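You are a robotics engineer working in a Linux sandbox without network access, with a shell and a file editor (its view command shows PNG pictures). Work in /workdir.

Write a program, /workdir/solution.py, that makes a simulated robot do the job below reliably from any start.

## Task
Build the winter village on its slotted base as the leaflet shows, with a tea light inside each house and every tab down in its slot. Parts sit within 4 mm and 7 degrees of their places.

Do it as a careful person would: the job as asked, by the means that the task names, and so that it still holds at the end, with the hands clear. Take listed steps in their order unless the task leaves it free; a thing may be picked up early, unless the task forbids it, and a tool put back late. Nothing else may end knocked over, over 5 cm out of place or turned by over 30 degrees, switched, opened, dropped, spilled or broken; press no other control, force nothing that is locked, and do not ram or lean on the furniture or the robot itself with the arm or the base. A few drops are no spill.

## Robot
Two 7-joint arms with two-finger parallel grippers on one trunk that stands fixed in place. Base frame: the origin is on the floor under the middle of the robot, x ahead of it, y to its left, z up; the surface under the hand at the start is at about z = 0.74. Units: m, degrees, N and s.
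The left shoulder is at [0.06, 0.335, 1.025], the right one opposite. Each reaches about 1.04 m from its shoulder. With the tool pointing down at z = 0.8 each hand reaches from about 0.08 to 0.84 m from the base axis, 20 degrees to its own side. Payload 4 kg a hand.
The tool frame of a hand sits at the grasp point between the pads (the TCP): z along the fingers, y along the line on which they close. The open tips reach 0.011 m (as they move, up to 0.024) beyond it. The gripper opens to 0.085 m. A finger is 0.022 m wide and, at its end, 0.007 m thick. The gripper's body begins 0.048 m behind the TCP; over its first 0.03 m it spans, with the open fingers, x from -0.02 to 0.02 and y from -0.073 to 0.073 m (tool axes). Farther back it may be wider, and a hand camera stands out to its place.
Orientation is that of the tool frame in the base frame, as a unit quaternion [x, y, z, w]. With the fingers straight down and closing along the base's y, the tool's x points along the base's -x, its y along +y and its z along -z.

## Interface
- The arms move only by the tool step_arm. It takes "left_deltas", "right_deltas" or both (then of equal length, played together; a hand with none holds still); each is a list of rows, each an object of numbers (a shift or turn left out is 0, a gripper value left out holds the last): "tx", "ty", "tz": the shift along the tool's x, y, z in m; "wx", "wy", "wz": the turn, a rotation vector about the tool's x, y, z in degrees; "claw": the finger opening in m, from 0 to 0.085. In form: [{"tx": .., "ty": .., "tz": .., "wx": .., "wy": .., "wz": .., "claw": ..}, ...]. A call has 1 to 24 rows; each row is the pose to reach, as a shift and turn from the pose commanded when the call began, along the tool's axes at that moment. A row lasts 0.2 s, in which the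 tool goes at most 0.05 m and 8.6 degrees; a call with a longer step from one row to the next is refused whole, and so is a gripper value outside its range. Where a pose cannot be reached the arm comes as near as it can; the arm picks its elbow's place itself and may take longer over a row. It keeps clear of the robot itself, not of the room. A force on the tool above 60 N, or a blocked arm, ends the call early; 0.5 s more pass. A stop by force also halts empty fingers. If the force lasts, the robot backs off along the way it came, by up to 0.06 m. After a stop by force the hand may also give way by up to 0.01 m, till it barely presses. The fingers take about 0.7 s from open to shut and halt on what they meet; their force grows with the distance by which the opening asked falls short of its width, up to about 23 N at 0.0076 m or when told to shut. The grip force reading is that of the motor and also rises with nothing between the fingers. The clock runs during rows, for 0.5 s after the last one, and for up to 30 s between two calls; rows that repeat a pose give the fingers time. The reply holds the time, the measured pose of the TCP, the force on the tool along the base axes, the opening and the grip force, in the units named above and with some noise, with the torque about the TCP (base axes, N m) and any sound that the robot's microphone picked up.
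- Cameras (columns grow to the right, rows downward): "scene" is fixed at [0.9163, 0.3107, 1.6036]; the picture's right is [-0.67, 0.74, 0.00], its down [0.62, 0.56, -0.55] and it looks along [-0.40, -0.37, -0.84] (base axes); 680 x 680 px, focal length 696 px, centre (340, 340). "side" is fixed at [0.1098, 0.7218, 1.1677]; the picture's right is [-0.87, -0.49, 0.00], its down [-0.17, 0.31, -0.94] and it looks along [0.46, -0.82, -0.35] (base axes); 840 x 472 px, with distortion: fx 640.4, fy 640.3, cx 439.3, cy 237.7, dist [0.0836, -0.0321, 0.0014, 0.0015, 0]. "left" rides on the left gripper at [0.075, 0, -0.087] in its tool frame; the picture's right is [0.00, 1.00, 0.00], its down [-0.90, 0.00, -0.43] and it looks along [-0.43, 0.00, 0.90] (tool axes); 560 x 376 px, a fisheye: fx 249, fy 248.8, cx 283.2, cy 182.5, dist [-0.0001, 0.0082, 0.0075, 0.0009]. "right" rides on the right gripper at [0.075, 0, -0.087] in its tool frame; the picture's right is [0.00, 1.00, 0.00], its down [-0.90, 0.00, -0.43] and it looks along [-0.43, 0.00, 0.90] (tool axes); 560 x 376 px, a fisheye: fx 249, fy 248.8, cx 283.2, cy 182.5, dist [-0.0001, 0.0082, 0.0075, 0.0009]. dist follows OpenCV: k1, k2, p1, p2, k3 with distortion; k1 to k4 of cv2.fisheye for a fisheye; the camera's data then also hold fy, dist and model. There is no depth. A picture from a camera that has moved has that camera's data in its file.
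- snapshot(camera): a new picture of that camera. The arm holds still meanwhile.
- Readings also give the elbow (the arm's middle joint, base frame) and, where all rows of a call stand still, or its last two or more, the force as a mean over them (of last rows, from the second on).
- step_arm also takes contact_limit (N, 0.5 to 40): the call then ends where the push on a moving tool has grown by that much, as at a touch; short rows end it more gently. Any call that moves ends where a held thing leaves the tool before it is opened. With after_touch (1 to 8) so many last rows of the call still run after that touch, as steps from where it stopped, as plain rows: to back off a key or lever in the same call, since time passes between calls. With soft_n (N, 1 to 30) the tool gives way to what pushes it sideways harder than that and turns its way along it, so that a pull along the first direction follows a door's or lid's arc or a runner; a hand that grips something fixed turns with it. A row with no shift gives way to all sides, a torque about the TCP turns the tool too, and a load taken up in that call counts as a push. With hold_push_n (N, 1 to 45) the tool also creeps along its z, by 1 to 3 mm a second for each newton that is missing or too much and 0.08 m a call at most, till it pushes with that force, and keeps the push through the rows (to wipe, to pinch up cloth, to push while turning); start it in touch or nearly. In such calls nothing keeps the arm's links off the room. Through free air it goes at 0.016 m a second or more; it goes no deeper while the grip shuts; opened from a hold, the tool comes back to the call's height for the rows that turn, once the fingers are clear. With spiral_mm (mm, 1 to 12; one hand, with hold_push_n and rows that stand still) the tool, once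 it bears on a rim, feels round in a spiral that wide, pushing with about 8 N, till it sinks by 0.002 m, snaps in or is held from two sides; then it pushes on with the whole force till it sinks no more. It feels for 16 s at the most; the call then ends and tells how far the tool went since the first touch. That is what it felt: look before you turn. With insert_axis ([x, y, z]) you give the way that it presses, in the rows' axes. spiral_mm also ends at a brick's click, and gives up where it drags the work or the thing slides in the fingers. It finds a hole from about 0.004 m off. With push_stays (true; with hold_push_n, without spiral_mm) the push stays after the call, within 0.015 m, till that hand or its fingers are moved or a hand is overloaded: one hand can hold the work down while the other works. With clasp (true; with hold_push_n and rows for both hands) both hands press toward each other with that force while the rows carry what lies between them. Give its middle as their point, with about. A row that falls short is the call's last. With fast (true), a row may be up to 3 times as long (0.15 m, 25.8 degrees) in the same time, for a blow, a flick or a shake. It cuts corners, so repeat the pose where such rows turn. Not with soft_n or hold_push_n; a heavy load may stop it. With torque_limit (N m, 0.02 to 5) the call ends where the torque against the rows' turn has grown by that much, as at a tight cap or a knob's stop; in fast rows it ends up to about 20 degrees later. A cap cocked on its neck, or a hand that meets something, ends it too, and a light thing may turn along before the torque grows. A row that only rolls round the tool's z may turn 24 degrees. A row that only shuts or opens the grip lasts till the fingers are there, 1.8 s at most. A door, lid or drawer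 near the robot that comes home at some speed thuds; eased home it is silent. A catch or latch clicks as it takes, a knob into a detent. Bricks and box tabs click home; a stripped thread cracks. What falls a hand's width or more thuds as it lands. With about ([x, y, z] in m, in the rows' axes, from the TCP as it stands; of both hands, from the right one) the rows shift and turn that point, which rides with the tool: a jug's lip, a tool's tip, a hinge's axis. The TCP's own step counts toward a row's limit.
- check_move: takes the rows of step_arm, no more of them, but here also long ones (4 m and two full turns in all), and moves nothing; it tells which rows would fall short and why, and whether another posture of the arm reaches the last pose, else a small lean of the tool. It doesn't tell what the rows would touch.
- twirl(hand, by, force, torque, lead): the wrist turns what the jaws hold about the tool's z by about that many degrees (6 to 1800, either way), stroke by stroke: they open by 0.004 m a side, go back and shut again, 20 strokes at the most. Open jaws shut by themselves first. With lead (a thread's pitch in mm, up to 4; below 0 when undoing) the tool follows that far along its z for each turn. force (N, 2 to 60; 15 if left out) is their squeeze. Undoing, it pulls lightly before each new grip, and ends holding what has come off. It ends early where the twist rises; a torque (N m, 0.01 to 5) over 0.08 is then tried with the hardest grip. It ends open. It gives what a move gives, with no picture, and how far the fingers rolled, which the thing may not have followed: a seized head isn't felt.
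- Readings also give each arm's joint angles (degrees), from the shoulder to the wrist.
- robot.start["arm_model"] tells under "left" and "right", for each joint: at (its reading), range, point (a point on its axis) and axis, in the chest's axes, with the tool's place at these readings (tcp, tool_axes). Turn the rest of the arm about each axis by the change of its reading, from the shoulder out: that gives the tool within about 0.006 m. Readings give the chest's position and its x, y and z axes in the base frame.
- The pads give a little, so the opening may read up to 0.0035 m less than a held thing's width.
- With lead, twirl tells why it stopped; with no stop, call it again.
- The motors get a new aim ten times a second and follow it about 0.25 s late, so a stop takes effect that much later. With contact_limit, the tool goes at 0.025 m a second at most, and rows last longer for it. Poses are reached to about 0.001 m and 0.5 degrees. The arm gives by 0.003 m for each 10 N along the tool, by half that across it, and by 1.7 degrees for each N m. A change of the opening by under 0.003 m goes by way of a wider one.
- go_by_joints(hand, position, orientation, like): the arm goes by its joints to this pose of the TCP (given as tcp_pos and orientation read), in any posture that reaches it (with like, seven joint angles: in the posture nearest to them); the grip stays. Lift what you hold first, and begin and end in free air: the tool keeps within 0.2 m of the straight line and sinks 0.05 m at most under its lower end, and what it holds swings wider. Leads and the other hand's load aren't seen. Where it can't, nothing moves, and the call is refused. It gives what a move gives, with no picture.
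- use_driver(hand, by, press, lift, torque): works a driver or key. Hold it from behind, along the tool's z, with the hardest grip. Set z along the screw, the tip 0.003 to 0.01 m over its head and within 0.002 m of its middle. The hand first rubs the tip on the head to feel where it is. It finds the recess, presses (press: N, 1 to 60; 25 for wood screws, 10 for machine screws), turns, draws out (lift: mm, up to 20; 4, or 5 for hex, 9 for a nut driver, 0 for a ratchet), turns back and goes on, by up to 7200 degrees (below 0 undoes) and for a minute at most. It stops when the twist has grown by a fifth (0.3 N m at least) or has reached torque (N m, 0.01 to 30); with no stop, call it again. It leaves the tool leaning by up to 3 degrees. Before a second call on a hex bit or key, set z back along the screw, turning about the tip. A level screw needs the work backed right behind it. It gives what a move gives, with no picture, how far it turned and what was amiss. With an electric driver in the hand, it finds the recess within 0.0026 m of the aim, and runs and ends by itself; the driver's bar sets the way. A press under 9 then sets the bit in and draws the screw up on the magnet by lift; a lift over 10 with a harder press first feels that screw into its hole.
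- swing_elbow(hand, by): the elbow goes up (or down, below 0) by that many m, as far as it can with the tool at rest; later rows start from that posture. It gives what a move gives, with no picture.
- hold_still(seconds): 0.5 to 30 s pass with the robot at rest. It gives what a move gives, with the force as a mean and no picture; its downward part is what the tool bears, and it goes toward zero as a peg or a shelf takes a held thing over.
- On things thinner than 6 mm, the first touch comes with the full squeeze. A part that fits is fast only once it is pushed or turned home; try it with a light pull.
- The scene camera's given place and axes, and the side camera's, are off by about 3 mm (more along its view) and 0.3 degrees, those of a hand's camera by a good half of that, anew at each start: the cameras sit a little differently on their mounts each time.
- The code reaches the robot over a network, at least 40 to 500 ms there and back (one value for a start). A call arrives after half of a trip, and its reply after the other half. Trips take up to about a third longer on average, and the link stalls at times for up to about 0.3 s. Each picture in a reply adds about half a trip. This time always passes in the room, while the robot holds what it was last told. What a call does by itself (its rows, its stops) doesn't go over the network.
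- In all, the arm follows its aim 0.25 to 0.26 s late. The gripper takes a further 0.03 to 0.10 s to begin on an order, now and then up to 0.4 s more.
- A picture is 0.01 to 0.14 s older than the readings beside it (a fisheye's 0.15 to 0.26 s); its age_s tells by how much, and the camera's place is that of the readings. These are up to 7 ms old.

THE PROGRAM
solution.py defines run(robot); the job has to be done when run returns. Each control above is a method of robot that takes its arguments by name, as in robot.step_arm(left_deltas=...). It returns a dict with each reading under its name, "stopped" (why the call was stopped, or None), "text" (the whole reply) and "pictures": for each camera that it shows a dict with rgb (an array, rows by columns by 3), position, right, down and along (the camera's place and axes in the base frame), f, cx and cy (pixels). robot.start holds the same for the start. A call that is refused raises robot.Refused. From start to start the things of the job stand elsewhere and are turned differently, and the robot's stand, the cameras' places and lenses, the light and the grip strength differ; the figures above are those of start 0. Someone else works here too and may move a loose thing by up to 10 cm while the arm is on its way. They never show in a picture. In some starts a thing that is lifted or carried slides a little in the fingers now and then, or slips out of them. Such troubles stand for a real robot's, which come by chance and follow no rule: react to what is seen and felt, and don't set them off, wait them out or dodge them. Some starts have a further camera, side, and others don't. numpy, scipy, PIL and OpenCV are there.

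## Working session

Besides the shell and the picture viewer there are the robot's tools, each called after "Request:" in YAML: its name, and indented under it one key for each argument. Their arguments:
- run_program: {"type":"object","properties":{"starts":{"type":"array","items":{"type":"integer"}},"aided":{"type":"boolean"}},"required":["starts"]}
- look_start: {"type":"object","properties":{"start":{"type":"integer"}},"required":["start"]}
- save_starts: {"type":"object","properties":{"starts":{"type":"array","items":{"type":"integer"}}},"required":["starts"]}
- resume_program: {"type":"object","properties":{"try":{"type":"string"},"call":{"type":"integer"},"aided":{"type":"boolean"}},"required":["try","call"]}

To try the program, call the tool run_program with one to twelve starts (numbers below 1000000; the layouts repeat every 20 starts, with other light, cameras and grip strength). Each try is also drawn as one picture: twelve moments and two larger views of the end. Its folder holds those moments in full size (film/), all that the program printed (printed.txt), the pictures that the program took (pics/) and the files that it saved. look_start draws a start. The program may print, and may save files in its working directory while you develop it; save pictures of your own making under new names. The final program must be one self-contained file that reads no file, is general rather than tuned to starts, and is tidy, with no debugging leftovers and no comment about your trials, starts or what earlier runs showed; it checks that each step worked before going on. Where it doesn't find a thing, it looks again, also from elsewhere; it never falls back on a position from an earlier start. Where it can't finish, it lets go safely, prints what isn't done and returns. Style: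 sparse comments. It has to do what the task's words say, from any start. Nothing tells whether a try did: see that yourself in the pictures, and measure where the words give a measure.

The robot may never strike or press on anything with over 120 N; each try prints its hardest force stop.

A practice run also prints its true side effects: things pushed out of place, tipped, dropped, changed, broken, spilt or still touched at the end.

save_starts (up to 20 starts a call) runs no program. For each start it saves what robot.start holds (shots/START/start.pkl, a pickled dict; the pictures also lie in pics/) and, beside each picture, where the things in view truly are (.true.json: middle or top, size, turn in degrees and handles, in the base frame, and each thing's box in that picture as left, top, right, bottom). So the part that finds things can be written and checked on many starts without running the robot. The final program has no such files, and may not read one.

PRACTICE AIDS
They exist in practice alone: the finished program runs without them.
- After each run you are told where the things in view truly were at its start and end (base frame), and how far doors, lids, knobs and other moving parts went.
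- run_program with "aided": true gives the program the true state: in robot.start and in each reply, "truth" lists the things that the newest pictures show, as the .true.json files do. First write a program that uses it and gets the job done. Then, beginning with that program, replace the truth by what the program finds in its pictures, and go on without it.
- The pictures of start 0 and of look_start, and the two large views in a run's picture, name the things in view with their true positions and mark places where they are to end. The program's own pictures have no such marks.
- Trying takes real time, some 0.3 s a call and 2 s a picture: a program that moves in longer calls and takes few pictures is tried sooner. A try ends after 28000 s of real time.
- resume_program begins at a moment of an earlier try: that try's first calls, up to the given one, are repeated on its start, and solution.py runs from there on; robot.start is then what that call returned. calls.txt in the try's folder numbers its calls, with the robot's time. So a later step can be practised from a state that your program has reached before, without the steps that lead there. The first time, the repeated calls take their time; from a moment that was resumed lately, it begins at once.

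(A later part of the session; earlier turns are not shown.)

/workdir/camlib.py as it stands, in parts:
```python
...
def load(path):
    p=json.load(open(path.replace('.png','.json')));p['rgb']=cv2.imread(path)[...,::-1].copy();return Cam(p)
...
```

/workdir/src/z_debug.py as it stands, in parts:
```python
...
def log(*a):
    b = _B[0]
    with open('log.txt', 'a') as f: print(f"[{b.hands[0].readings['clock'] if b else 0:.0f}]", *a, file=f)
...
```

Request:
run_program:
  starts: [8,2,37,32]
  aided: true

```text
start 8: the program ran to its end; ended at 973 s after 580 calls; force stops 0; side effects: none; picture: runs/011_start8/film.png
truly, at the start (base frame, m): blue gable wall middle [0.561, 0.16, 0.783], turned -90.0 degrees; blue side wall middle [0.501, -0.38, 0.772], turned -90.0 degrees; blue gable wall middle [0.442, -0.28, 0.783], turned -90.0 degrees; blue side wall middle [0.561, 0.26, 0.772], turned -90.0 degrees; blue chimney roof middle [0.383, -0.373, 0.771], turned -83.0 degrees; battery tea light middle [0.286, 0.087, 0.764], turned 3.0 degrees; teal gable wall middle [0.502, -0.28, 0.794], turned -90.0 degrees; teal side wall middle [0.441, 0.16, 0.781], turned -90.0 degrees; teal gable wall middle [0.562, -0.38, 0.794], turned -90.0 degrees; teal side wall middle [0.441, 0.26, 0.781], turned -90.0 degrees; teal chimney roof middle [0.293, -0.179, 0.774], turned 36.0 degrees; battery tea light middle [0.281, 0.17, 0.764], turned 48.0 degrees; tall fir foot middle [0.562, -0.28, 0.788], turned -90.0 degrees; tall fir crown middle [0.5, 0.16, 0.792], turned -90.0 degrees; short fir foot middle [0.501, 0.26, 0.778], turned -90.0 degrees; short fir crown middle [0.44, -0.38, 0.78], turned -90.0 degrees
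truly, at the end (base frame, m): blue gable wall middle [0.531, 0.141, 0.759], turned -60.0 degrees; blue side wall middle [0.507, -0.033, 0.779], turned -180.0 degrees; blue gable wall middle [0.484, -0.008, 0.79], turned -90.0 degrees; blue side wall middle [0.507, 0.018, 0.779], turned 0.0 degrees; blue chimney roof middle [0.508, -0.008, 0.82], turned -90.0 degrees; battery tea light middle [0.507, -0.104, 0.778], turned 7.0 degrees; teal gable wall middle [0.531, -0.104, 0.802], turned -90.0 degrees; teal side wall middle [0.507, -0.129, 0.788], turned 0.0 degrees; teal gable wall middle [0.512, -0.381, 0.759], turned -90.0 degrees; teal side wall middle [0.507, -0.079, 0.788], turned 0.0 degrees; teal chimney roof middle [0.506, -0.104, 0.839], turned 90.0 degrees; battery tea light middle [0.507, -0.008, 0.778], turned 56.0 degrees; tall fir foot middle [0.505, -0.18, 0.795], turned -90.0 degrees; tall fir crown middle [0.505, -0.179, 0.81], turned 0.0 degrees; short fir foot middle [0.497, 0.063, 0.785], turned -90.0 degrees; short fir crown middle [0.497, 0.063, 0.798], turned -180.0 degrees

start 2: the program ran to its end; ended at 1017 s after 552 calls; force stops 0; side effects: none; picture: runs/011_start2/film.png
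truly, at the start (base frame, m): blue gable wall middle [0.561, 0.31, 0.783], turned -90.0 degrees; blue side wall middle [0.501, -0.23, 0.772], turned -90.0 degrees; blue gable wall middle [0.441, -0.13, 0.783], turned -90.0 degrees; blue side wall middle [0.561, 0.41, 0.772], turned -90.0 degrees; blue chimney roof middle [0.313, -0.081, 0.771], turned 89.0 degrees; battery tea light middle [0.339, 0.306, 0.764], turned 164.0 degrees; teal gable wall middle [0.502, -0.13, 0.794], turned -90.0 degrees; teal side wall middle [0.441, 0.31, 0.781], turned -90.0 degrees; teal gable wall middle [0.562, -0.23, 0.794], turned -90.0 degrees; teal side wall middle [0.441, 0.41, 0.781], turned -90.0 degrees; teal chimney roof middle [0.353, 0.164, 0.774], turned -37.0 degrees; battery tea light middle [0.614, -0.004, 0.761], turned 160.0 degrees; tall fir foot middle [0.562, -0.13, 0.788], turned -90.0 degrees; tall fir crown middle [0.5, 0.31, 0.792], turned -90.0 degrees; short fir foot middle [0.501, 0.41, 0.778], turned -90.0 degrees; short fir crown middle [0.44, -0.23, 0.78], turned -90.0 degrees
truly, at the end (base frame, m): blue gable wall middle [0.484, 0.142, 0.79], turned -90.0 degrees; blue side wall middle [0.524, -0.23, 0.755], turned -90.0 degrees; blue gable wall middle [0.531, 0.142, 0.79], turned -90.0 degrees; blue side wall middle [0.507, 0.169, 0.779], turned 0.0 degrees; blue chimney roof middle [0.508, 0.142, 0.822], turned 90.0 degrees; battery tea light middle [0.507, 0.142, 0.778], turned 159.0 degrees; teal gable wall middle [0.531, 0.046, 0.801], turned -90.0 degrees; teal side wall middle [0.508, 0.019, 0.788], turned 0.0 degrees; teal gable wall middle [0.484, 0.046, 0.801], turned -90.0 degrees; teal side wall middle [0.508, 0.073, 0.788],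 turned 0.0 degrees; teal chimney roof middle [0.508, 0.046, 0.841], turned -90.0 degrees; battery tea light middle [0.615, -0.004, 0.761], turned 160.0 degrees; tall fir foot middle [0.506, -0.03, 0.795], turned -90.0 degrees; tall fir crown middle [0.506, -0.029, 0.81], turned 0.0 degrees; short fir foot middle [0.497, 0.212, 0.785], turned -90.0 degrees; short fir crown middle [0.497, 0.212, 0.798], turned -180.0 degrees

start 37: the program ran to its end; ended at 1176 s after 578 calls; force stops 0; side effects: none; picture: runs/011_start37/film.png
truly, at the start (base frame, m): blue gable wall middle [0.661, 0.26, 0.783], turned -90.0 degrees; blue side wall middle [0.601, -0.28, 0.772], turned -90.0 degrees; blue gable wall middle [0.542, -0.18, 0.783], turned -90.0 degrees; blue side wall middle [0.661, 0.36, 0.772], turned -90.0 degrees; blue chimney roof middle [0.411, -0.21, 0.771], turned 121.0 degrees; battery tea light middle [0.716, -0.112, 0.761], turned -110.0 degrees; teal gable wall middle [0.602, -0.18, 0.794], turned -90.0 degrees; teal side wall middle [0.541, 0.26, 0.781], turned -90.0 degrees; teal gable wall middle [0.662, -0.28, 0.794], turned -90.0 degrees; teal side wall middle [0.541, 0.36, 0.781], turned -90.0 degrees; teal chimney roof middle [0.435, 0.18, 0.774], turned -90.0 degrees; battery tea light middle [0.362, 0.206, 0.761], turned -144.0 degrees; tall fir foot middle [0.662, -0.18, 0.788], turned -90.0 degrees; tall fir crown middle [0.6, 0.26, 0.792], turned -90.0 degrees; short fir foot middle [0.601, 0.36, 0.778], turned -90.0 degrees; short fir crown middle [0.54, -0.28, 0.78], turned -90.0 degrees
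truly, at the end (base frame, m): blue gable wall middle [0.584, 0.092, 0.79], turned -90.0 degrees; blue side wall middle [0.607, 0.065, 0.779], turned -180.0 degrees; blue gable wall middle [0.631, 0.092, 0.79], turned -90.0 degrees; blue side wall middle [0.607, 0.118, 0.779], turned 0.0 degrees; blue chimney roof middle [0.606, 0.092, 0.822], turned 91.0 degrees; battery tea light middle [0.607, 0.092, 0.778], turned -92.0 degrees; teal gable wall middle [0.631, -0.004, 0.801], turned -90.0 degrees; teal side wall middle [0.608, -0.031, 0.788], turned 0.0 degrees; teal gable wall middle [0.584, -0.004, 0.801], turned -90.0 degrees; teal side wall middle [0.608, 0.022, 0.788], turned 0.0 degrees; teal chimney roof middle [0.609, -0.004, 0.841], turned -90.0 degrees; battery tea light middle [0.607, -0.004, 0.778], turned -132.0 degrees; tall fir foot middle [0.606, -0.08, 0.795], turned -90.0 degrees; tall fir crown middle [0.606, -0.079, 0.81], turned 0.0 degrees; short fir foot middle [0.597, 0.162, 0.785], turned -90.0 degrees; short fir crown middle [0.54, -0.28, 0.78], turned -90.0 degrees

start 32: the program ran to its end; ended at 820 s after 470 calls; force stops 0; side effects: none; picture: runs/011_start32/film.png
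truly, at the start (base frame, m): blue gable wall middle [0.511, 0.26, 0.783], turned -90.0 degrees; blue side wall middle [0.451, -0.28, 0.772], turned -90.0 degrees; blue gable wall middle [0.392, -0.18, 0.783], turned -90.0 degrees; blue side wall middle [0.511, 0.36, 0.772], turned -90.0 degrees; blue chimney roof middle [0.298, -0.278, 0.771], turned 65.0 degrees; battery tea light middle [0.563, -0.091, 0.762], turned -86.0 degrees; teal gable wall middle [0.452, -0.18, 0.794], turned -90.0 degrees; teal side wall middle [0.391, 0.26, 0.781], turned -90.0 degrees; teal gable wall middle [0.512, -0.28, 0.794], turned -90.0 degrees; teal side wall middle [0.391, 0.36, 0.781], turned -90.0 degrees; teal chimney roof middle [0.311, 0.092, 0.774], turned 83.0 degrees; battery tea light middle [0.244, 0.004, 0.764], turned -171.0 degrees; tall fir foot middle [0.512, -0.18, 0.788], turned -90.0 degrees; tall fir crown middle [0.45, 0.26, 0.792], turned -90.0 degrees; short fir foot middle [0.451, 0.36, 0.778], turned -90.0 degrees; short fir crown middle [0.39, -0.28, 0.78], turned -90.0 degrees
truly, at the end (base frame, m): blue gable wall middle [0.48, 0.092, 0.79], turned -90.0 degrees; blue side wall middle [0.456, 0.066, 0.779], turned 180.0 degrees; blue gable wall middle [0.433, 0.093, 0.79], turned -89.0 degrees; blue side wall middle [0.456, 0.119, 0.779], turned 0.0 degrees; blue chimney roof middle [0.301, -0.271, 0.771], turned 66.0 degrees; battery tea light middle [0.564, -0.091, 0.762], turned -86.0 degrees; teal gable wall middle [0.433, -0.004, 0.801], turned -90.0 degrees; teal side wall middle [0.457, 0.023, 0.788], turned 0.0 degrees; teal gable wall middle [0.48, -0.004, 0.801], turned -90.0 degrees; teal side wall middle [0.457, -0.03, 0.788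], turned 0.0 degrees; teal chimney roof middle [0.457, -0.004, 0.841], turned 90.0 degrees; battery tea light middle [0.456, 0.093, 0.778], turned -162.0 degrees; tall fir foot middle [0.455, -0.08, 0.795], turned -90.0 degrees; tall fir crown middle [0.45, 0.26, 0.792], turned -90.0 degrees; short fir foot middle [0.446, 0.162, 0.785], turned -90.0 degrees; short fir crown middle [0.391, -0.28, 0.78], turned -90.0 degrees
```

```bash
cd /workdir; for s in 8 2 37 32; do echo == $s; ./lg 011_start$s 'spiral|wiggle|note|stopped|TROUBLE|DROP|check_move |REFUSED|Error|go_by' 16 190; done
```

```text
== 8
[391]   stopped 227 stopped in row 8 (left hand): the held thing left the tool; the commanded pose is now the measured one
[393] TROUBLE in inspect call 227 : the blue gable wall slipped out of the fingers
[393] DROP [(224, 'left', 389.0, [0.5626, 0.1604, 0.8177], 0.0027, [3.4, 48.3, -26.2, 82.6, 21.8, 56.7, 55.3], None, ['<module>', 'run', 'install', 'pick', 'grasp', 'play']), (225, 'left', 3
[538]   stopped 318 stopped in row 10 (right hand): the held thing left the tool; the commanded pose is now the measured one
[538]   note 318 {'heard': 'thud'}
[541] TROUBLE in inspect call 318 : the teal gable wall slipped out of the fingers
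[541] DROP [(315, 'right', 536.5, [0.565, -0.38, 0.8402], 0.0029, [-22.1, 44.6, -28.6, 86.3, 23.5, 58.1, 76.9], None, ['<module>', 'run', 'install', 'pick', 'grasp', 'play']), (316, 'right',
[973] {'go_by_joints': array([2.  , 7.03]), 'check_move': array([142.  ,  34.91]), 'step_arm': array([342.  , 698.58]), 'snapshot': array([92.  , 89.81])} 22.650930175
== 2
[162]   check_move 85 {'right hand would fall short': "row 3 (row 3: the arm would meet the robot's body; short by 0.119 m and 14.0 degrees; another posture of the arm reaches the last pose)
[164] REFUSED 87 go_by_joints it found no way there; nothing moved
[164] TROUBLE in swing call 87 : the right arm cannot get there: it found no way there; nothing moved
[179]   stopped 98 stopped in row 11 (right hand): the held thing left the tool; the commanded pose is now the measured one
[179]   note 98 {'heard': 'thud'}
[182] TROUBLE in inspect call 98 : the blue side wall slipped out of the fingers
[182] DROP [(95, 'right', 176.9, [0.5014, -0.2294, 0.8013], 0.0029, [0.0, 40.6, -18.7, 101.3, 16.8, 42.9, 62.9], None, ['<module>', 'run', 'install', 'pick', 'grasp', 'play']), (96, 'right',
[368]   wiggle [ 0.1  0.2 -0.4 -0.   0.1 -0.1] [-2.9, 1.1, 6.9]
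[426]   wiggle [-0.1 -0.9 -0.7 -0.3 -0.   0. ] [-2.6, 0.9, 7.0]
[530]   wiggle [ 0.3 -0.5 -0.7  0.1  0.5 -0. ] [-0.6, -3.2, 8.3]
[1017] {'go_by_joints': array([2.  , 4.09]), 'check_move': array([132.  ,  46.68]), 'step_arm': array([335.  , 719.77]), 'snapshot': array([81.  , 83.27])} 21.08236115
== 37
[625]   wiggle [ 1.  -0.7  4.2 -0.4 -0.5  0. ] [-0.5, 0.4, 7.8]
[642]   spiral 17.1s [ 1.9 -1.7  3.5  0.  -0.8 -0.8] [-1.4, -1.6, 8.9]
[658]   wiggle [ 0.1 -0.8  3.5 -0.2  0.2  0.2] [-0.7, 0.2, 7.7]
[675]   spiral 17.1s [ 0.3 -0.4  3.2  0.2 -0.3  1.1] [-1.0, 4.1, 6.7]
[691]   wiggle [ 0.3 -0.6 12.2  0.2  0.7 -0.2] [-0.2, -3.0, 7.3]
[694]   spiral 3.3s [ 2.  -0.2  2.8 -0.1 -0.5  0.3] [0.5, -0.8, 0.8]
[696] TROUBLE in seat call 335 : the teal gable wall does not go into its place
[986] TROUBLE in plan call 484 : no hand can take the short fir crown
[1044]   wiggle [-3.7  0.8  0.1  0.1  0.2 -0. ] [-2.3, -0.2, 8.2]
[1176] {'go_by_joints': array([2.  , 4.47]), 'check_move': array([129.  ,  65.23]), 'step_arm': array([365.  , 942.58]), 'snapshot': array([79.  , 96.43]), 'step_arm_spiral': array([ 3.  , 5
== 32
[139] TROUBLE in plan call 80 : no hand can take the tea light
[326]   wiggle [-0.5  0.6  3.5 -0.1  0.3 -0.1] [-1.1, 1.9, 10.0]
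[343]   spiral 16.8s [-0.7  0.7  3.5 -0.5 -0.2 -0.1] [-3.6, 3.2, 6.3]
[355]   wiggle [-0.5  0.3  3.2  0.   0.5 -0.1] [-0.9, 1.8, 8.0]
[372]   spiral 16.9s [ 1.4 -0.5  3.4  1.   0.8  1.4] [2.2, -3.4, 7.6]
[384]   wiggle [-0.8  0.4  3.1 -0.6 -0.1 -0.2] [-2.5, 2.8, 9.6]
[401]   spiral 16.8s [-0.2 -1.5  3.2  0.3 -0.2 -0.1] [-4.4, -6.4, 8.9]
[403] TROUBLE in seat call 209 : the teal side wall does not go into its place
[452]   wiggle [-0.1 -0.5 -0.5  0.2  0.1 -0.3] [-1.8, 1.8, 5.7]
[610]   stopped 337 stopped in row 12 (right hand): the held thing left the tool; the commanded pose is now the measured one
[610]   note 337 {'heard': 'thud'}
[613] TROUBLE in inspect call 337 : the blue roof slipped out of the fingers
[613] DROP [(334, 'right', 608.1, [0.3007, -0.2794, 0.8062], 0.014, [4.5, 24.6, -2.1, 135.3, -7.7, 27.3, -24.6], None, ['<module>', 'run', 'install', 'pick', 'grasp', 'play']), (335, 'right'
[817] DROP [(464, 'right', 814.1, [0.3913, -0.2811, 0.8258], 0.0195, [12.2, 25.0, 5.6, 124.5, -4.9, 31.3, 87.1], None, ['run', 'install', 'pick', 'feel', '<genexpr>', 'play']), (465, 'right'
[817]   stopped 468 stopped in row 1 (right hand): the held thing left the tool; the commanded pose is now the measured one
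    stopped = self.play(poses, claw)
```

```bash
cd /workdir && cat > t1.py <<'E'
import pickle,re,numpy as np
for s in (8,2,37,32):
    C=pickle.load(open(f'runs/011_start{s}/calls.pkl','rb'))
    for i,c in enumerate(C):
        if c[6] and 'left the tool' in c[6]:
            for d in C[i-2:i+1]: print(s,d[:5],d[7][-3:-1])
    name=''
    for l in open(f'runs/011_start{s}/log.txt'):
        if 'PLAN' in l: name=l[:45]
        if 'inspect [' in l:
            v=np.array(re.search(r'inspect \[(.*?)\]',l)[1].split(),float)
            if abs(v).max()>1.2: print(s,name,l.strip())
        if ' update' in l:
            v=np.array(re.search(r'\d \[(.*?)\]',l)[1].split(),float)
            if abs(v[:3]).max()>1.8 or float(re.search(r' (0\.\d\d) ',l)[1])<.42: print(s,l.strip()[:130])
E
python3 t1.py; ./lg 011_start32 '^\[(7[6-9]|8)' 14 200; tail -n 8 runs/011_start32/log.txt | cut -c1-150 | head -7
```

```text
8 (224, 'left', 389.0, [0.5626, 0.1604, 0.8177], 0.0027) ['pick', 'grasp']
8 (225, 'left', 390.9, [0.5625, 0.1608, 0.8328], 0.0027) ['pick', 'move']
8 (227, 'left', 393.2, [0.5534, 0.1479, 0.9258], 0.0) ['travel', 'move']
8 (315, 'right', 536.5, [0.565, -0.38, 0.8402], 0.0029) ['pick', 'grasp']
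8 (316, 'right', 538.4, [0.5648, -0.3802, 0.8554], 0.0029) ['pick', 'move']
8 (318, 'right', 541.2, [0.5328, -0.3157, 0.9605], 0.0) ['travel', 'move']
8 [106]   update tea light 0.85 [-0.2 -0.3 -1.9 -0.1  0.9  0.6] truth-est [-0.07 -0.68  1.19] tilt 0/0
8 [579] PLAN blue roof call 343 right cost 0.0  [606]   inspect [ 0.  -0.2 -4.8  0.1  0.  -0. ] op 0.0139 [0.59 0.78]
8 [718] PLAN tall fir foot call 429 right cost  [745]   inspect [ 0.4  0.  -1.9  0.  -0.2 -0. ] op 0.003 [0.74 0.73]
2 (95, 'right', 176.9, [0.5014, -0.2294, 0.8013], 0.0029) ['pick', 'grasp']
2 (96, 'right', 178.8, [0.5023, -0.2304, 0.8161], 0.0029) ['pick', 'move']
2 (98, 'right', 182.0, [0.4789, -0.1561, 0.9166], 0.0002) ['travel', 'move']
2 [96]   update blue side wall 0.35 [ 0.  -1.  -0.   1.7  0.   0.1] truth-est [ 0.05 -0.14 -0.84] tilt 2/2
2 [324] PLAN teal side wall call 178 left cost  [351]   inspect [ 0.2  0.1 -5.8  0.   0.2  0. ] op 0.0029 [0.51 0.82]
37 [986] PLAN tall fir crown call 484 left cost  [1020]   inspect [ 0.4  0.1 -7.4 -0.   0.2  0. ] op 0.0029 [0.45 0.79]
32 (334, 'right', 608.1, [0.3007, -0.2794, 0.8062], 0.014) ['pick', 'grasp']
32 (335, 'right', 610.0, [0.3013, -0.2798, 0.8211], 0.014) ['pick', 'move']
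32 (337, 'right', 612.9, [0.331, -0.1257, 0.93], 0.0) ['travel', 'move']
32 (465, 'right', 815.5, [0.3917, -0.281, 0.826], 0.0028) ['pick', 'grasp']
32 (466, 'right', 817.4, [0.3913, -0.2813, 0.8409], 0.0) ['pick', 'move']
32 (468, 'left', 819.9, [0.4213, 0.4402, 0.9682], 0.0846) ['travel', 'move']
32 [503] PLAN teal gable wall call 268 right cos [525]   inspect [  0.   -0.  -11.6  -0.    0.3  -0. ] op 0.0027 [0.38 0.82]
[85] loose [('teal roof', array([0.31, 0.09, 0.78]), 'truth-est [-0.7  -0.21 -2.4 ] tilt 0/0'), ('blue roof', array([ 0.3 , -0.28,  0.77]), 'truth-est [ 0.18 -0.61 -1.77] tilt 0/1'), ('tea light', arr
[85] PLAN tea light call 50 left cost 0.0 [  0.24   0.     0.78 141.22   0.4   -0.87] [150.01   0.     0.  ] 0.017 0.3s
[782]   inspect [ 0.   0.1 -0.3  0.  -0.1  0. ] op 0.0027 [0.76 0.76]
[793]   base [-0.1  0.6  0.2  0.   0.  -0. ]
[801]   feel True [-0.1  0.  13.2  0.3  0.2  0.2] -> [-0.2 -0.1 -0.5  0.3  0.2  0.2] [-0.4, 0.1, 1.0]
[805] PLAN short fir crown call 458 right cost 2.0 [  0.39  -0.28   0.83 -90.18   0.2    0.37] [-180.    0.    0.] 0.017 0.1s
[808]   update short fir crown 0.50 [ 0.  -0.5  0.   0.4 -0.1  0.1] truth-est [-0.35  0.47 -0.6 ] tilt 0/1
[817] DROP [(464, 'right', 814.1, [0.3913, -0.2811, 0.8258], 0.0195, [12.2, 25.0, 5.6, 124.5, -4.9, 31.3, 87.1], None, ['run', 'install', 'pick', 'feel', '<genexpr>', 'play']), (465, 'right', 815.5, [
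[817]   stopped 468 stopped in row 1 (right hand): the held thing left the tool; the commanded pose is now the measured one
[820] Traceback (most recent call last):
[820] {'go_by_joints': array([2. , 4.3]), 'check_move': array([107.  ,  29.18]), 'step_arm': array([285.  , 510.27]), 'snapshot': array([71.  , 68.84]), 'step_arm_spiral': array([ 3.  , 78.61])} 28.81
  File "solution.py", line 898, in travel
    hand.move(*waypoints, claw=claw, rest=4)
    ~~~~~~~~~^^^^^^^^^^^^^^^^^^^^^^^^^^^^^^^
  File "solution.py", line 753, in move
    raise Trouble(f"the {self.name} arm did not get there: {stopped or 'out of reach'}")
<run_path>.Trouble: the left arm did not get there: stopped in row 1 (right hand): the held thing left the tool; the commanded pose is now the measure
```

```bash
cd /workdir && ls && wc -l src/*.py && cat src/a_geom.py
```

```text
build.sh
cal.pkl
camlib.py
clean.py
dbg.py
dev.sh
ed.py
lg
mot.py
pics
runs
shots
show.py
showparts.py
showroof.py
solution.py
src
start0
t1.py
t_base.py
t_cal.py
t_col.py
t_pal.py
tr.py
v
  393 src/a_geom.py
  246 src/b_vision.py
  197 src/c_arm.py
  204 src/d_bench.py
  142 src/e_job.py
   18 src/x_run.py
    6 src/x_test.py
   73 src/z_debug.py
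 1279 total
"""Builds the winter village on its slotted base, in the order of the leaflet."""
from functools import lru_cache
from itertools import product

import cv2
import numpy as np
from scipy.optimize import linear_sum_assignment
from scipy.spatial.transform import Rotation

MM = 0.001
UP = np.array([0.0, 0.0, 1.0])
TABLE_TOP = 0.74


class Trouble(Exception):
    """A step did not work out."""


class Dropped(Trouble):
    """The held part has left the fingers."""


# ---------------------------------------------------------------- poses and shapes

def shift(x=0.0, y=0.0, z=0.0):
    pose = np.eye(4)
    pose[:3, 3] = x, y, z
    return pose


def turn(x=0.0, y=0.0, z=0.0):
    pose = np.eye(4)
    pose[:3, :3] = Rotation.from_rotvec([x, y, z], degrees=True).as_matrix()
    return pose


def twist(steps):
    """Poses from rows of three shifts (mm) and a rotation vector (degrees)."""
    steps = np.array(steps, float)
    poses = np.tile(np.eye(4), steps.shape[:-1] + (1, 1))
    poses[..., :3, :3] = Rotation.from_rotvec(steps[..., 3:], degrees=True).as_matrix()
    poses[..., :3, 3] = steps[..., :3] * MM
    return poses


def placed_at(pose, position):
    pose = pose.copy()
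    pose[:3, 3] = position
    return pose


def inverse(pose):
    return np.linalg.inv(pose)


def apply(pose, points):
    return np.asarray(points) @ pose[:3, :3].T + pose[:3, 3]


def length(vectors):
    return np.linalg.norm(vectors, axis=-1)


def unit(vectors):
    return vectors / (length(vectors)[..., None] + 1e-12)


def rotvec(pose):
    return Rotation.from_matrix(pose[:3, :3]).as_rotvec(degrees=True)


def angle_between(a, b):
    return np.degrees(np.arccos(np.clip(np.dot(a, b), -1, 1)))


def rectangle(width, height, x=0.0, y=0.0):
    return np.array([(-1, -1), (1, -1), (1, 1), (-1, 1)]) * (width / 2, height / 2) + (x, y)


def circle(radius, x=0.0, y=0.0, corners=32):
    angles = np.arange(corners) * 2 * np.pi / corners
    return radius * np.c_[np.cos(angles), np.sin(angles)] + (x, y)


def mirrored(half):
    return np.array(half + [(-x, y) for x, y in half[::-1] if x], float)


def outline_distance(outline, points):
    """Distance of plane points from a polygon, negative inside."""
    sides = np.roll(outline, -1, 0) - outline
    dx, dy = (points[:, None, k] - outline[:, k] for k in (0, 1))
    along = np.clip((dx * sides[:, 0] + dy * sides[:, 1]) / (sides ** 2).sum(1), 0, 1)
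    distance = np.hypot(dx - along * sides[:, 0], dy - along * sides[:, 1]).min(1)
    spans = (dy < 0) != (dy < sides[:, 1])
    left = (sides[:, 0] * dy > sides[:, 1] * dx) == (sides[:, 1] > 0)
    return np.where((spans & left).sum(1) % 2, -distance, distance)


def along_outline(outline, spacing):
    """Points on an anticlockwise polygon, with their outward normals."""
    points, normals = [], []
    for a, b in zip(outline, np.roll(outline, -1, 0)):
        count = max(1, round(length(b - a) / spacing))
        points += [a + (b - a) * (k + 0.5) / count for k in range(count)]
        normals += [unit((b - a)[::-1] * (1, -1))] * count
    return np.array(points), np.array(normals)


def within_outline(outline, spacing, margin):
    low, high = outline.min(0), outline.max(0)
    counts = np.maximum(1, np.round((high - low) / spacing)).astype(int)
    grid = low + (np.array(list(np.ndindex(*counts))) + 0.5) * (high - low) / counts
    return grid[outline_distance(outline, grid) < -margin]


def lifted(points, height):
    return np.c_[points, np.full(len(points), height)]


class Shape:
    """A union of prisms, given in mm, with samples of the edges and faces a camera can see."""

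    def __init__(self, spacing=2.5):
        self.spacing = spacing
        self.prisms = []
        self.skin = np.zeros((0, 3))
        # An edge sample: point, way into its face, that face's normal, the next face's normal.
        self.edges, self.edge_colours = np.zeros((0, 4, 3)), np.zeros(0, int)
        self.faces, self.face_colours = np.zeros((0, 2, 3)), np.zeros(0, int)

    def solid(self, outline, low, high, frame=np.eye(4)):
        self.prisms.append((inverse(frame), outline * MM, np.r_[outline.min(0), low] * MM,
                            np.r_[outline.max(0), high] * MM))
        rim = np.vstack([outline, along_outline(outline, 2 * self.spacing)[0]])
        cap = within_outline(outline, 2 * self.spacing, 0)
        levels = np.linspace(low, high, int((high - low) / (2 * self.spacing)) + 2)
        points = [lifted(rim, z) for z in levels] + [lifted(cap, low), lifted(cap, high)]
        self.skin = np.vstack([self.skin, apply(frame, np.vstack(points) * MM)])
        return self

    def add_edges(self, frame, colour, points, *directions):
        turned = [np.broadcast_to(d, points.shape) @ frame[:3, :3].T for d in directions]
        self.edges = np.vstack([self.edges, np.stack([apply(frame, points * MM), *turned], 1)])
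        self.edge_colours = np.r_[self.edge_colours, np.full(len(points), colour)]

    def add_faces(self, frame, colour, points, normal):
        normals = np.broadcast_to(normal, points.shape) @ frame[:3, :3].T
        self.faces = np.vstack([self.faces, np.stack([apply(frame, points * MM), normals], 1)])
        self.face_colours = np.r_[self.face_colours, np.full(len(points), colour)]

    def paint(self, outline, height, side, colour, frame=np.eye(4), marks=(), contrast=True):
        """A flat face with printed or cut marks; without contrast only its silhouette shows."""
        normal = side * UP
        points, out = along_outline(outline, self.spacing)
        out = lifted(out, 0)
        self.add_edges(frame, colour, lifted(points, height), -out, normal, -normal if contrast else out)
        inner = within_outline(outline, 1.8 * self.spacing, 1)
        for mark, mark_colour in marks:
            points, out = along_outline(mark, min(self.spacing, 2.5))
            self.add_edges(frame, colour, lifted(points, height), lifted(out, 0), normal, -normal)
            inner = inner[outline_distance(mark, inner) > 1]
            if mark_colour is not None:
                self.add_faces(frame, mark_colour, lifted(within_outline(mark, 4.5, 1.9), height), normal)
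        self.add_faces(frame, colour, lifted(inner, height), normal)
        return self

    def dyed(self, outline, low, high, colour, frame=np.eye(4), contrast=False):
        """A prism of one colour all over."""
        self.solid(outline, low, high, frame)
        points, out = along_outline(outline, self.spacing)
        for height, side in ((low, -1), (high, 1)):
            self.paint(outline, height, side, colour, frame, contrast=contrast)
            self.add_edges(frame, colour, lifted(points, height), -side * UP, lifted(out, 0), side * UP)
        for z in np.arange(low + 3, high - 1, 2 * self.spacing):
            self.add_faces(frame, colour, lifted(points[::2], z), lifted(out[::2], 0))
        sides = lifted(unit(np.roll(outline, -1, 0) - outline), 0)
        out = np.cross(sides, UP)
        for z in np.arange(low + 3, high - 1, self.spacing):
            self.add_edges(frame, colour, lifted(outline, z), sides, out, np.roll(out, 1, 0))
            self.add_edges(frame, colour, lifted(outline, z), -np.roll(sides, 1, 0), np.roll(out, 1, 0), out)
        return self

    def distance(self, points, limit):
        """Signed distance of points from the shape, capped at limit."""
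        result = np.full(len(points), limit)
        for frame, outline, low, high in self.prisms:
            local = apply(frame, points)
            beyond = np.maximum(low - local, local - high)
            near = beyond.max(1) < limit
            if near.any():
                gaps = np.c_[outline_distance(outline, local[near]), beyond[near, 2]]
                distance = length(np.maximum(gaps, 0)) + np.minimum(gaps.max(1), 0)
                result[near] = np.minimum(result[near], distance)
        return result

    def hides(self, eye, points):
        hidden = np.zeros(len(points), bool)
        for frame, outline, low, high in self.prisms:
            start = apply(frame, eye)
            rays = apply(frame, points) - start + 1e-12
            a, b = (low - start) / rays, (high - start) / rays
            enter, leave = np.maximum(np.minimum(a, b).max(1), 0), np.minimum(np.maximum(a, b).min(1), 0.992)
            through = np.flatnonzero((enter < leave) & ~hidden)
            if len(through):
                steps = np.linspace(enter[through], leave[through], 9, axis=1)
                samples = start + rays[through, None] * steps[..., None]
                hidden[through] = (outline_distance(outline, samples.reshape(-1, 3)) < 0).reshape(-1, 9).any(1)
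        return hidden


class Body:
    def __init__(self, shape, pose=None):
        self.shape, self.pose = shape, pose

    @property
    def skin(self):
        return apply(self.pose, self.shape.skin)

    def clear_of(self, others, margin):
        skin = self.skin
        low, high = skin.min(0) - 0.01, skin.max(0) + 0.01
        for other in others:
            skin = other.skin
            if (skin.min(0) > high).any() or (skin.max(0) < low).any():
                continue
            between = inverse(other.pose) @ self.pose
            for a, b, pose in ((self, other, between), (other, self, inverse(between))):
                if b.shape.distance(apply(pose, a.shape.skin), margin).min() < margin:
                    return False
        return True


# ---------------------------------------------------------------- the kit

WHITE, TEAL, BLUE, GREEN, SAGE, BROWN, WOOD, SLATE, DARK = range(9)
STANDING = turn(x=90)
TAB = 11
BASE_HEIGHT, MAT_HEIGHT, WELL_DEPTH = 18, 8, 4
HOUSES = {"blue": dict(colour=BLUE, at=(22, 52), wall=38, rise=22),
          "teal": dict(colour=TEAL, at=(22, -44), wall=56, rise=26)}
FIRS = {"short": dict(colour=SAGE, at=(12, 122), half=22, height=64),
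        "tall": dict(colour=GREEN, at=(20, -120), half=27, height=88)}
FENCE_AT, BEAR_AT = (-46, -62), (-46, 40)
RACKS = [(x, y) for x in (-105, -45, 15, 75) for y in (-320, -220, 220, 320) if (x, abs(y)) != (-105, 320)]


class Kind:
    """A sort of part. Its frame is under its middle; z is up, and y is through a card or along a ridge."""

    def __init__(self, name, form, shape, colour, outline=None):
        self.name, self.form, self.shape, self.colour, self.outline = name, form, shape, colour, outline
        self.height = shape.skin[:, 2].max()
        self.middle = np.array([0, 0, self.height / 2])


def card(name, colour, half, marks=()):
    outline, shape = mirrored(half), Shape()
    if colour == WHITE:
        shape.dyed(outline, -1.5, 1.5, colour, STANDING)
        for mark, mark_colour in marks:
            shape.face_colours[outline_distance(mark, shape.faces[:, 0, ::2] / MM) < 0] = mark_colour
    else:
        shape.solid(outline, -1.5, 1.5, STANDING)
        for side in (-1, 1):
            shape.paint(outline, 1.5 * side, side, colour, STANDING, marks)
    return Kind(name, "card", shape, colour, outline)


def tab(width):
    return [(width / 2 - 2, 0), (width / 2, 2), (width / 2, TAB)]


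def roof(name, colour, rise):
    slope = np.arctan2(rise, 28)
    under = 33.5 * np.tan(slope)
    ridge = under + 2.5 / np.cos(slope)
    profile = mirrored([(0, under), (33.5, 0), (33.5 + 2.5 * np.sin(slope), 2.5 * np.cos(slope)), (0, ridge)])
    shape = Shape(3).dyed(profile, -29, 29, WHITE, STANDING)
    shape.solid(rectangle(12, 8, 0, under - 7.5), -19, 19, STANDING)
    shape.spacing = 1.6
    shape.dyed(rectangle(14, 14), ridge - 2, ridge + 17, colour)
    kind = Kind(name, "roof", shape, WHITE)
    kind.under = under
    return kind


def on_base(x, y, z, yaw):
    return shift(x * MM, y * MM, z * MM) @ turn(z=yaw)


def leaflet_steps():
    """The kind of part and its place on the base, for each move of the leaflet in turn."""
    shape = Shape().dyed(circle(18), 0, 17, WHITE, contrast=True).solid(circle(3.2, corners=8), 17, 32)
    flame = lifted(circle(1, corners=8), 0)
    for z in (21, 24, 27):
        shape.add_faces(np.eye(4), WOOD, flame * 3.3 + z * UP, flame)
    light = Kind("tea light", "light", shape, WHITE)
    light.middle = 9 * MM * UP
    lights, sides, gables, roofs, feet, crowns = [], [], [], [], [], []
    for name, house in HOUSES.items():
        (x, y), colour, eave = house["at"], house["colour"], TAB + house["wall"]
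        floors = np.arange(28.5, eave - 10, 23)
        side = card(f"{name} side wall", colour, tab(24) + [(21.5, TAB), (21.5, eave - 1)],
                    [(rectangle(12, 14, u, z), WOOD) for u in (-10, 10) for z in floors])
        gable = card(f"{name} gable wall", colour, tab(34) + [(28, TAB), (28, eave), (0, eave + house["rise"])],
                     [(rectangle(10, 14, u, z), WOOD) for u in (-17, 17) for z in floors]
                     + [(mirrored([(7, 12), (7, 34.5), (0, 38.5)]), None), (circle(5, 0, eave + 6.5, 12), WOOD)])
        top = roof(f"{name} roof", colour, house["rise"])
        lights.append((light, on_base(x, y, -WELL_DEPTH, 0)))
        sides += [(side, on_base(x, y + d, -TAB, 0)) for d in (-26.5, 26.5)]
        gables += [(gable, on_base(x + d, y, -TAB, 90)) for d in (23.5, -23.5)]
        roofs.append((top, on_base(x, y, house["wall"] + house["rise"] - top.under, 90)))
    for name, fir in FIRS.items():
        tiers = [(u * fir["half"], z * fir["height"]) for u, z in
                 ((1, 0), (0.62, 0.3), (0.86, 0.3), (0.42, 0.56), (0.66, 0.56), (0.25, 0.78), (0.42, 0.78), (0, 1))]
        joint, top = 0.4 * fir["height"], tiers[5][1]
        foot = tiers[:6] + [(3.4, top), (1.7, top - 4), (1.7, joint)]
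        crown = [(1.7, joint), (1.7, 4), (3.4, 0)] + tiers
        feet.append((card(f"{name} fir foot", fir["colour"], tab(28) + [(u, z + TAB) for u, z in foot]),
                     on_base(*fir["at"], -TAB, 90)))
        crowns.append((card(f"{name} fir crown", fir["colour"], crown), on_base(*fir["at"], 0, 0)))
    pickets = [(u + du, z) for u in (22, 11) for du, z in ((4, 33), (0, 38), (-4, 33), (-4, 29.5), (-7, 29.5))]
    fence = card("fence", BROWN, tab(40) + [(26, TAB)] + pickets + [(4, 33), (0, 38)])
    bear = card("bear", WHITE, tab(20) + [(17.5, TAB), (18, 22), (14.5, 32), (13, 37), (11, 39), (13.3, 44),
                                          (12, 52), (13.5, 55), (10, 59), (6, 55)], [(rectangle(30, 5, 0, 34.5), BLUE)])
    figures = [(fence, on_base(*FENCE_AT, -TAB, 90)), (bear, on_base(*BEAR_AT, -TAB, 90))]
    return lights + sides + gables + roofs + feet + crowns + figures


def base_shape():
    cuts = [rectangle(3.4, 40.6, *FENCE_AT), rectangle(3.4, 20.6, *BEAR_AT)]
    cuts += [rectangle(3.4, 28.6, *fir["at"]) for fir in FIRS.values()]
    for x, y in (house["at"] for house in HOUSES.values()):
        cuts.append(circle(18.8, x, y))
        for side in (-1, 1):
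            cuts += [rectangle(3.4, 34.6, x + 23.5 * side, y), rectangle(24.6, 3.4, x, y + 26.5 * side)]
    outline = rectangle(140, 300)
    return Shape(6).solid(outline, -BASE_HEIGHT, 0).paint(outline, 0, 1, WHITE, marks=[(c, None) for c in cuts])


def mat_shape():
    """The mat with its racks and the base's corner stops, in the frame of a centred base."""
    outline, top = rectangle(330, 760, -50), -BASE_HEIGHT
    shape = Shape(12).solid(outline, top - MAT_HEIGHT, top).paint(outline, top, 1, SLATE)
    shape.spacing = 6
    for x, y in RACKS:
        shape.dyed(rectangle(15.4, 66, x, y), top, top + 9, WOOD)
    for sx, sy in product((-1, 1), repeat=2):
        shape.solid(rectangle(12, 30, 77 * sx, 148 * sy), top, top + 8)
        shape.solid(rectangle(30, 12, 68 * sx, 157 * sy), top, top + 8)
    return shape


def table_shape():
    top = -BASE_HEIGHT - MAT_HEIGHT
    return Shape(200).solid(rectangle(900, 1800, 100), top - 30, top)


def leaflet_shape():
    """The leaflet on its stand, with its frame in the middle of its foot."""
    shape = Shape(12).solid(np.array([(-5, 0), (200, 0), (158, 270)], float), -215, 215, STANDING)
    shape.paint(rectangle(150, 410, 75), 0, 1, WHITE, turn(y=-59))
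    shape.add_faces(np.eye(4), WOOD, lifted(within_outline(rectangle(30, 440, -20), 12, 0), 0), UP)
    return shape


# ---------------------------------------------------------------- the gripper

CAMERA = shift(0.075, 0, -0.087) @ turn(y=-25.5) @ turn(z=90)


def tip_reach(opening):
    """How far the finger tips stand beyond the TCP."""
    return np.sqrt(0.0575 ** 2 - (opening / 2 - 0.0057) ** 2) - 0.033


@lru_cache(maxsize=None)
def gripper_shape(opening_mm):
    tip, gap, wide = tip_reach(opening_mm * MM) / MM, opening_mm / 2, opening_mm / 85
    finger = np.array([(0, 0), (0, -38), (15, -38), (15, -9), (7.2, -5), (7.2, 0)]) + (gap, tip)
    knuckle = np.array([(0, -38), (0, -52), (33, -56), (31, -46), (15, -36)]) + (gap, tip)
    links = np.array([(gap, tip - 52), (5, -80), (66 + 6 * wide, -78 - 14 * wide),
                      (64 + 8 * wide, -60 - 22 * wide), (gap + 33, tip - 52)])
    shape = Shape(2)
    for yaw in (-90, 90):
        frame = turn(z=yaw) @ STANDING
        for outline, half, shape.spacing in ((finger, 11, 2), (knuckle, 14, 3), (links, 19.5, 4)):
            shape.solid(outline, -half, half, frame)
    shape.solid(rectangle(40, 76), -78, -62)
    shape.spacing = 7
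    shape.solid(circle(46, corners=16), -310, -78)
    return shape.solid(rectangle(60, 40, 72), -125, -84).solid(rectangle(50, 96, 62), -190, -145)
```

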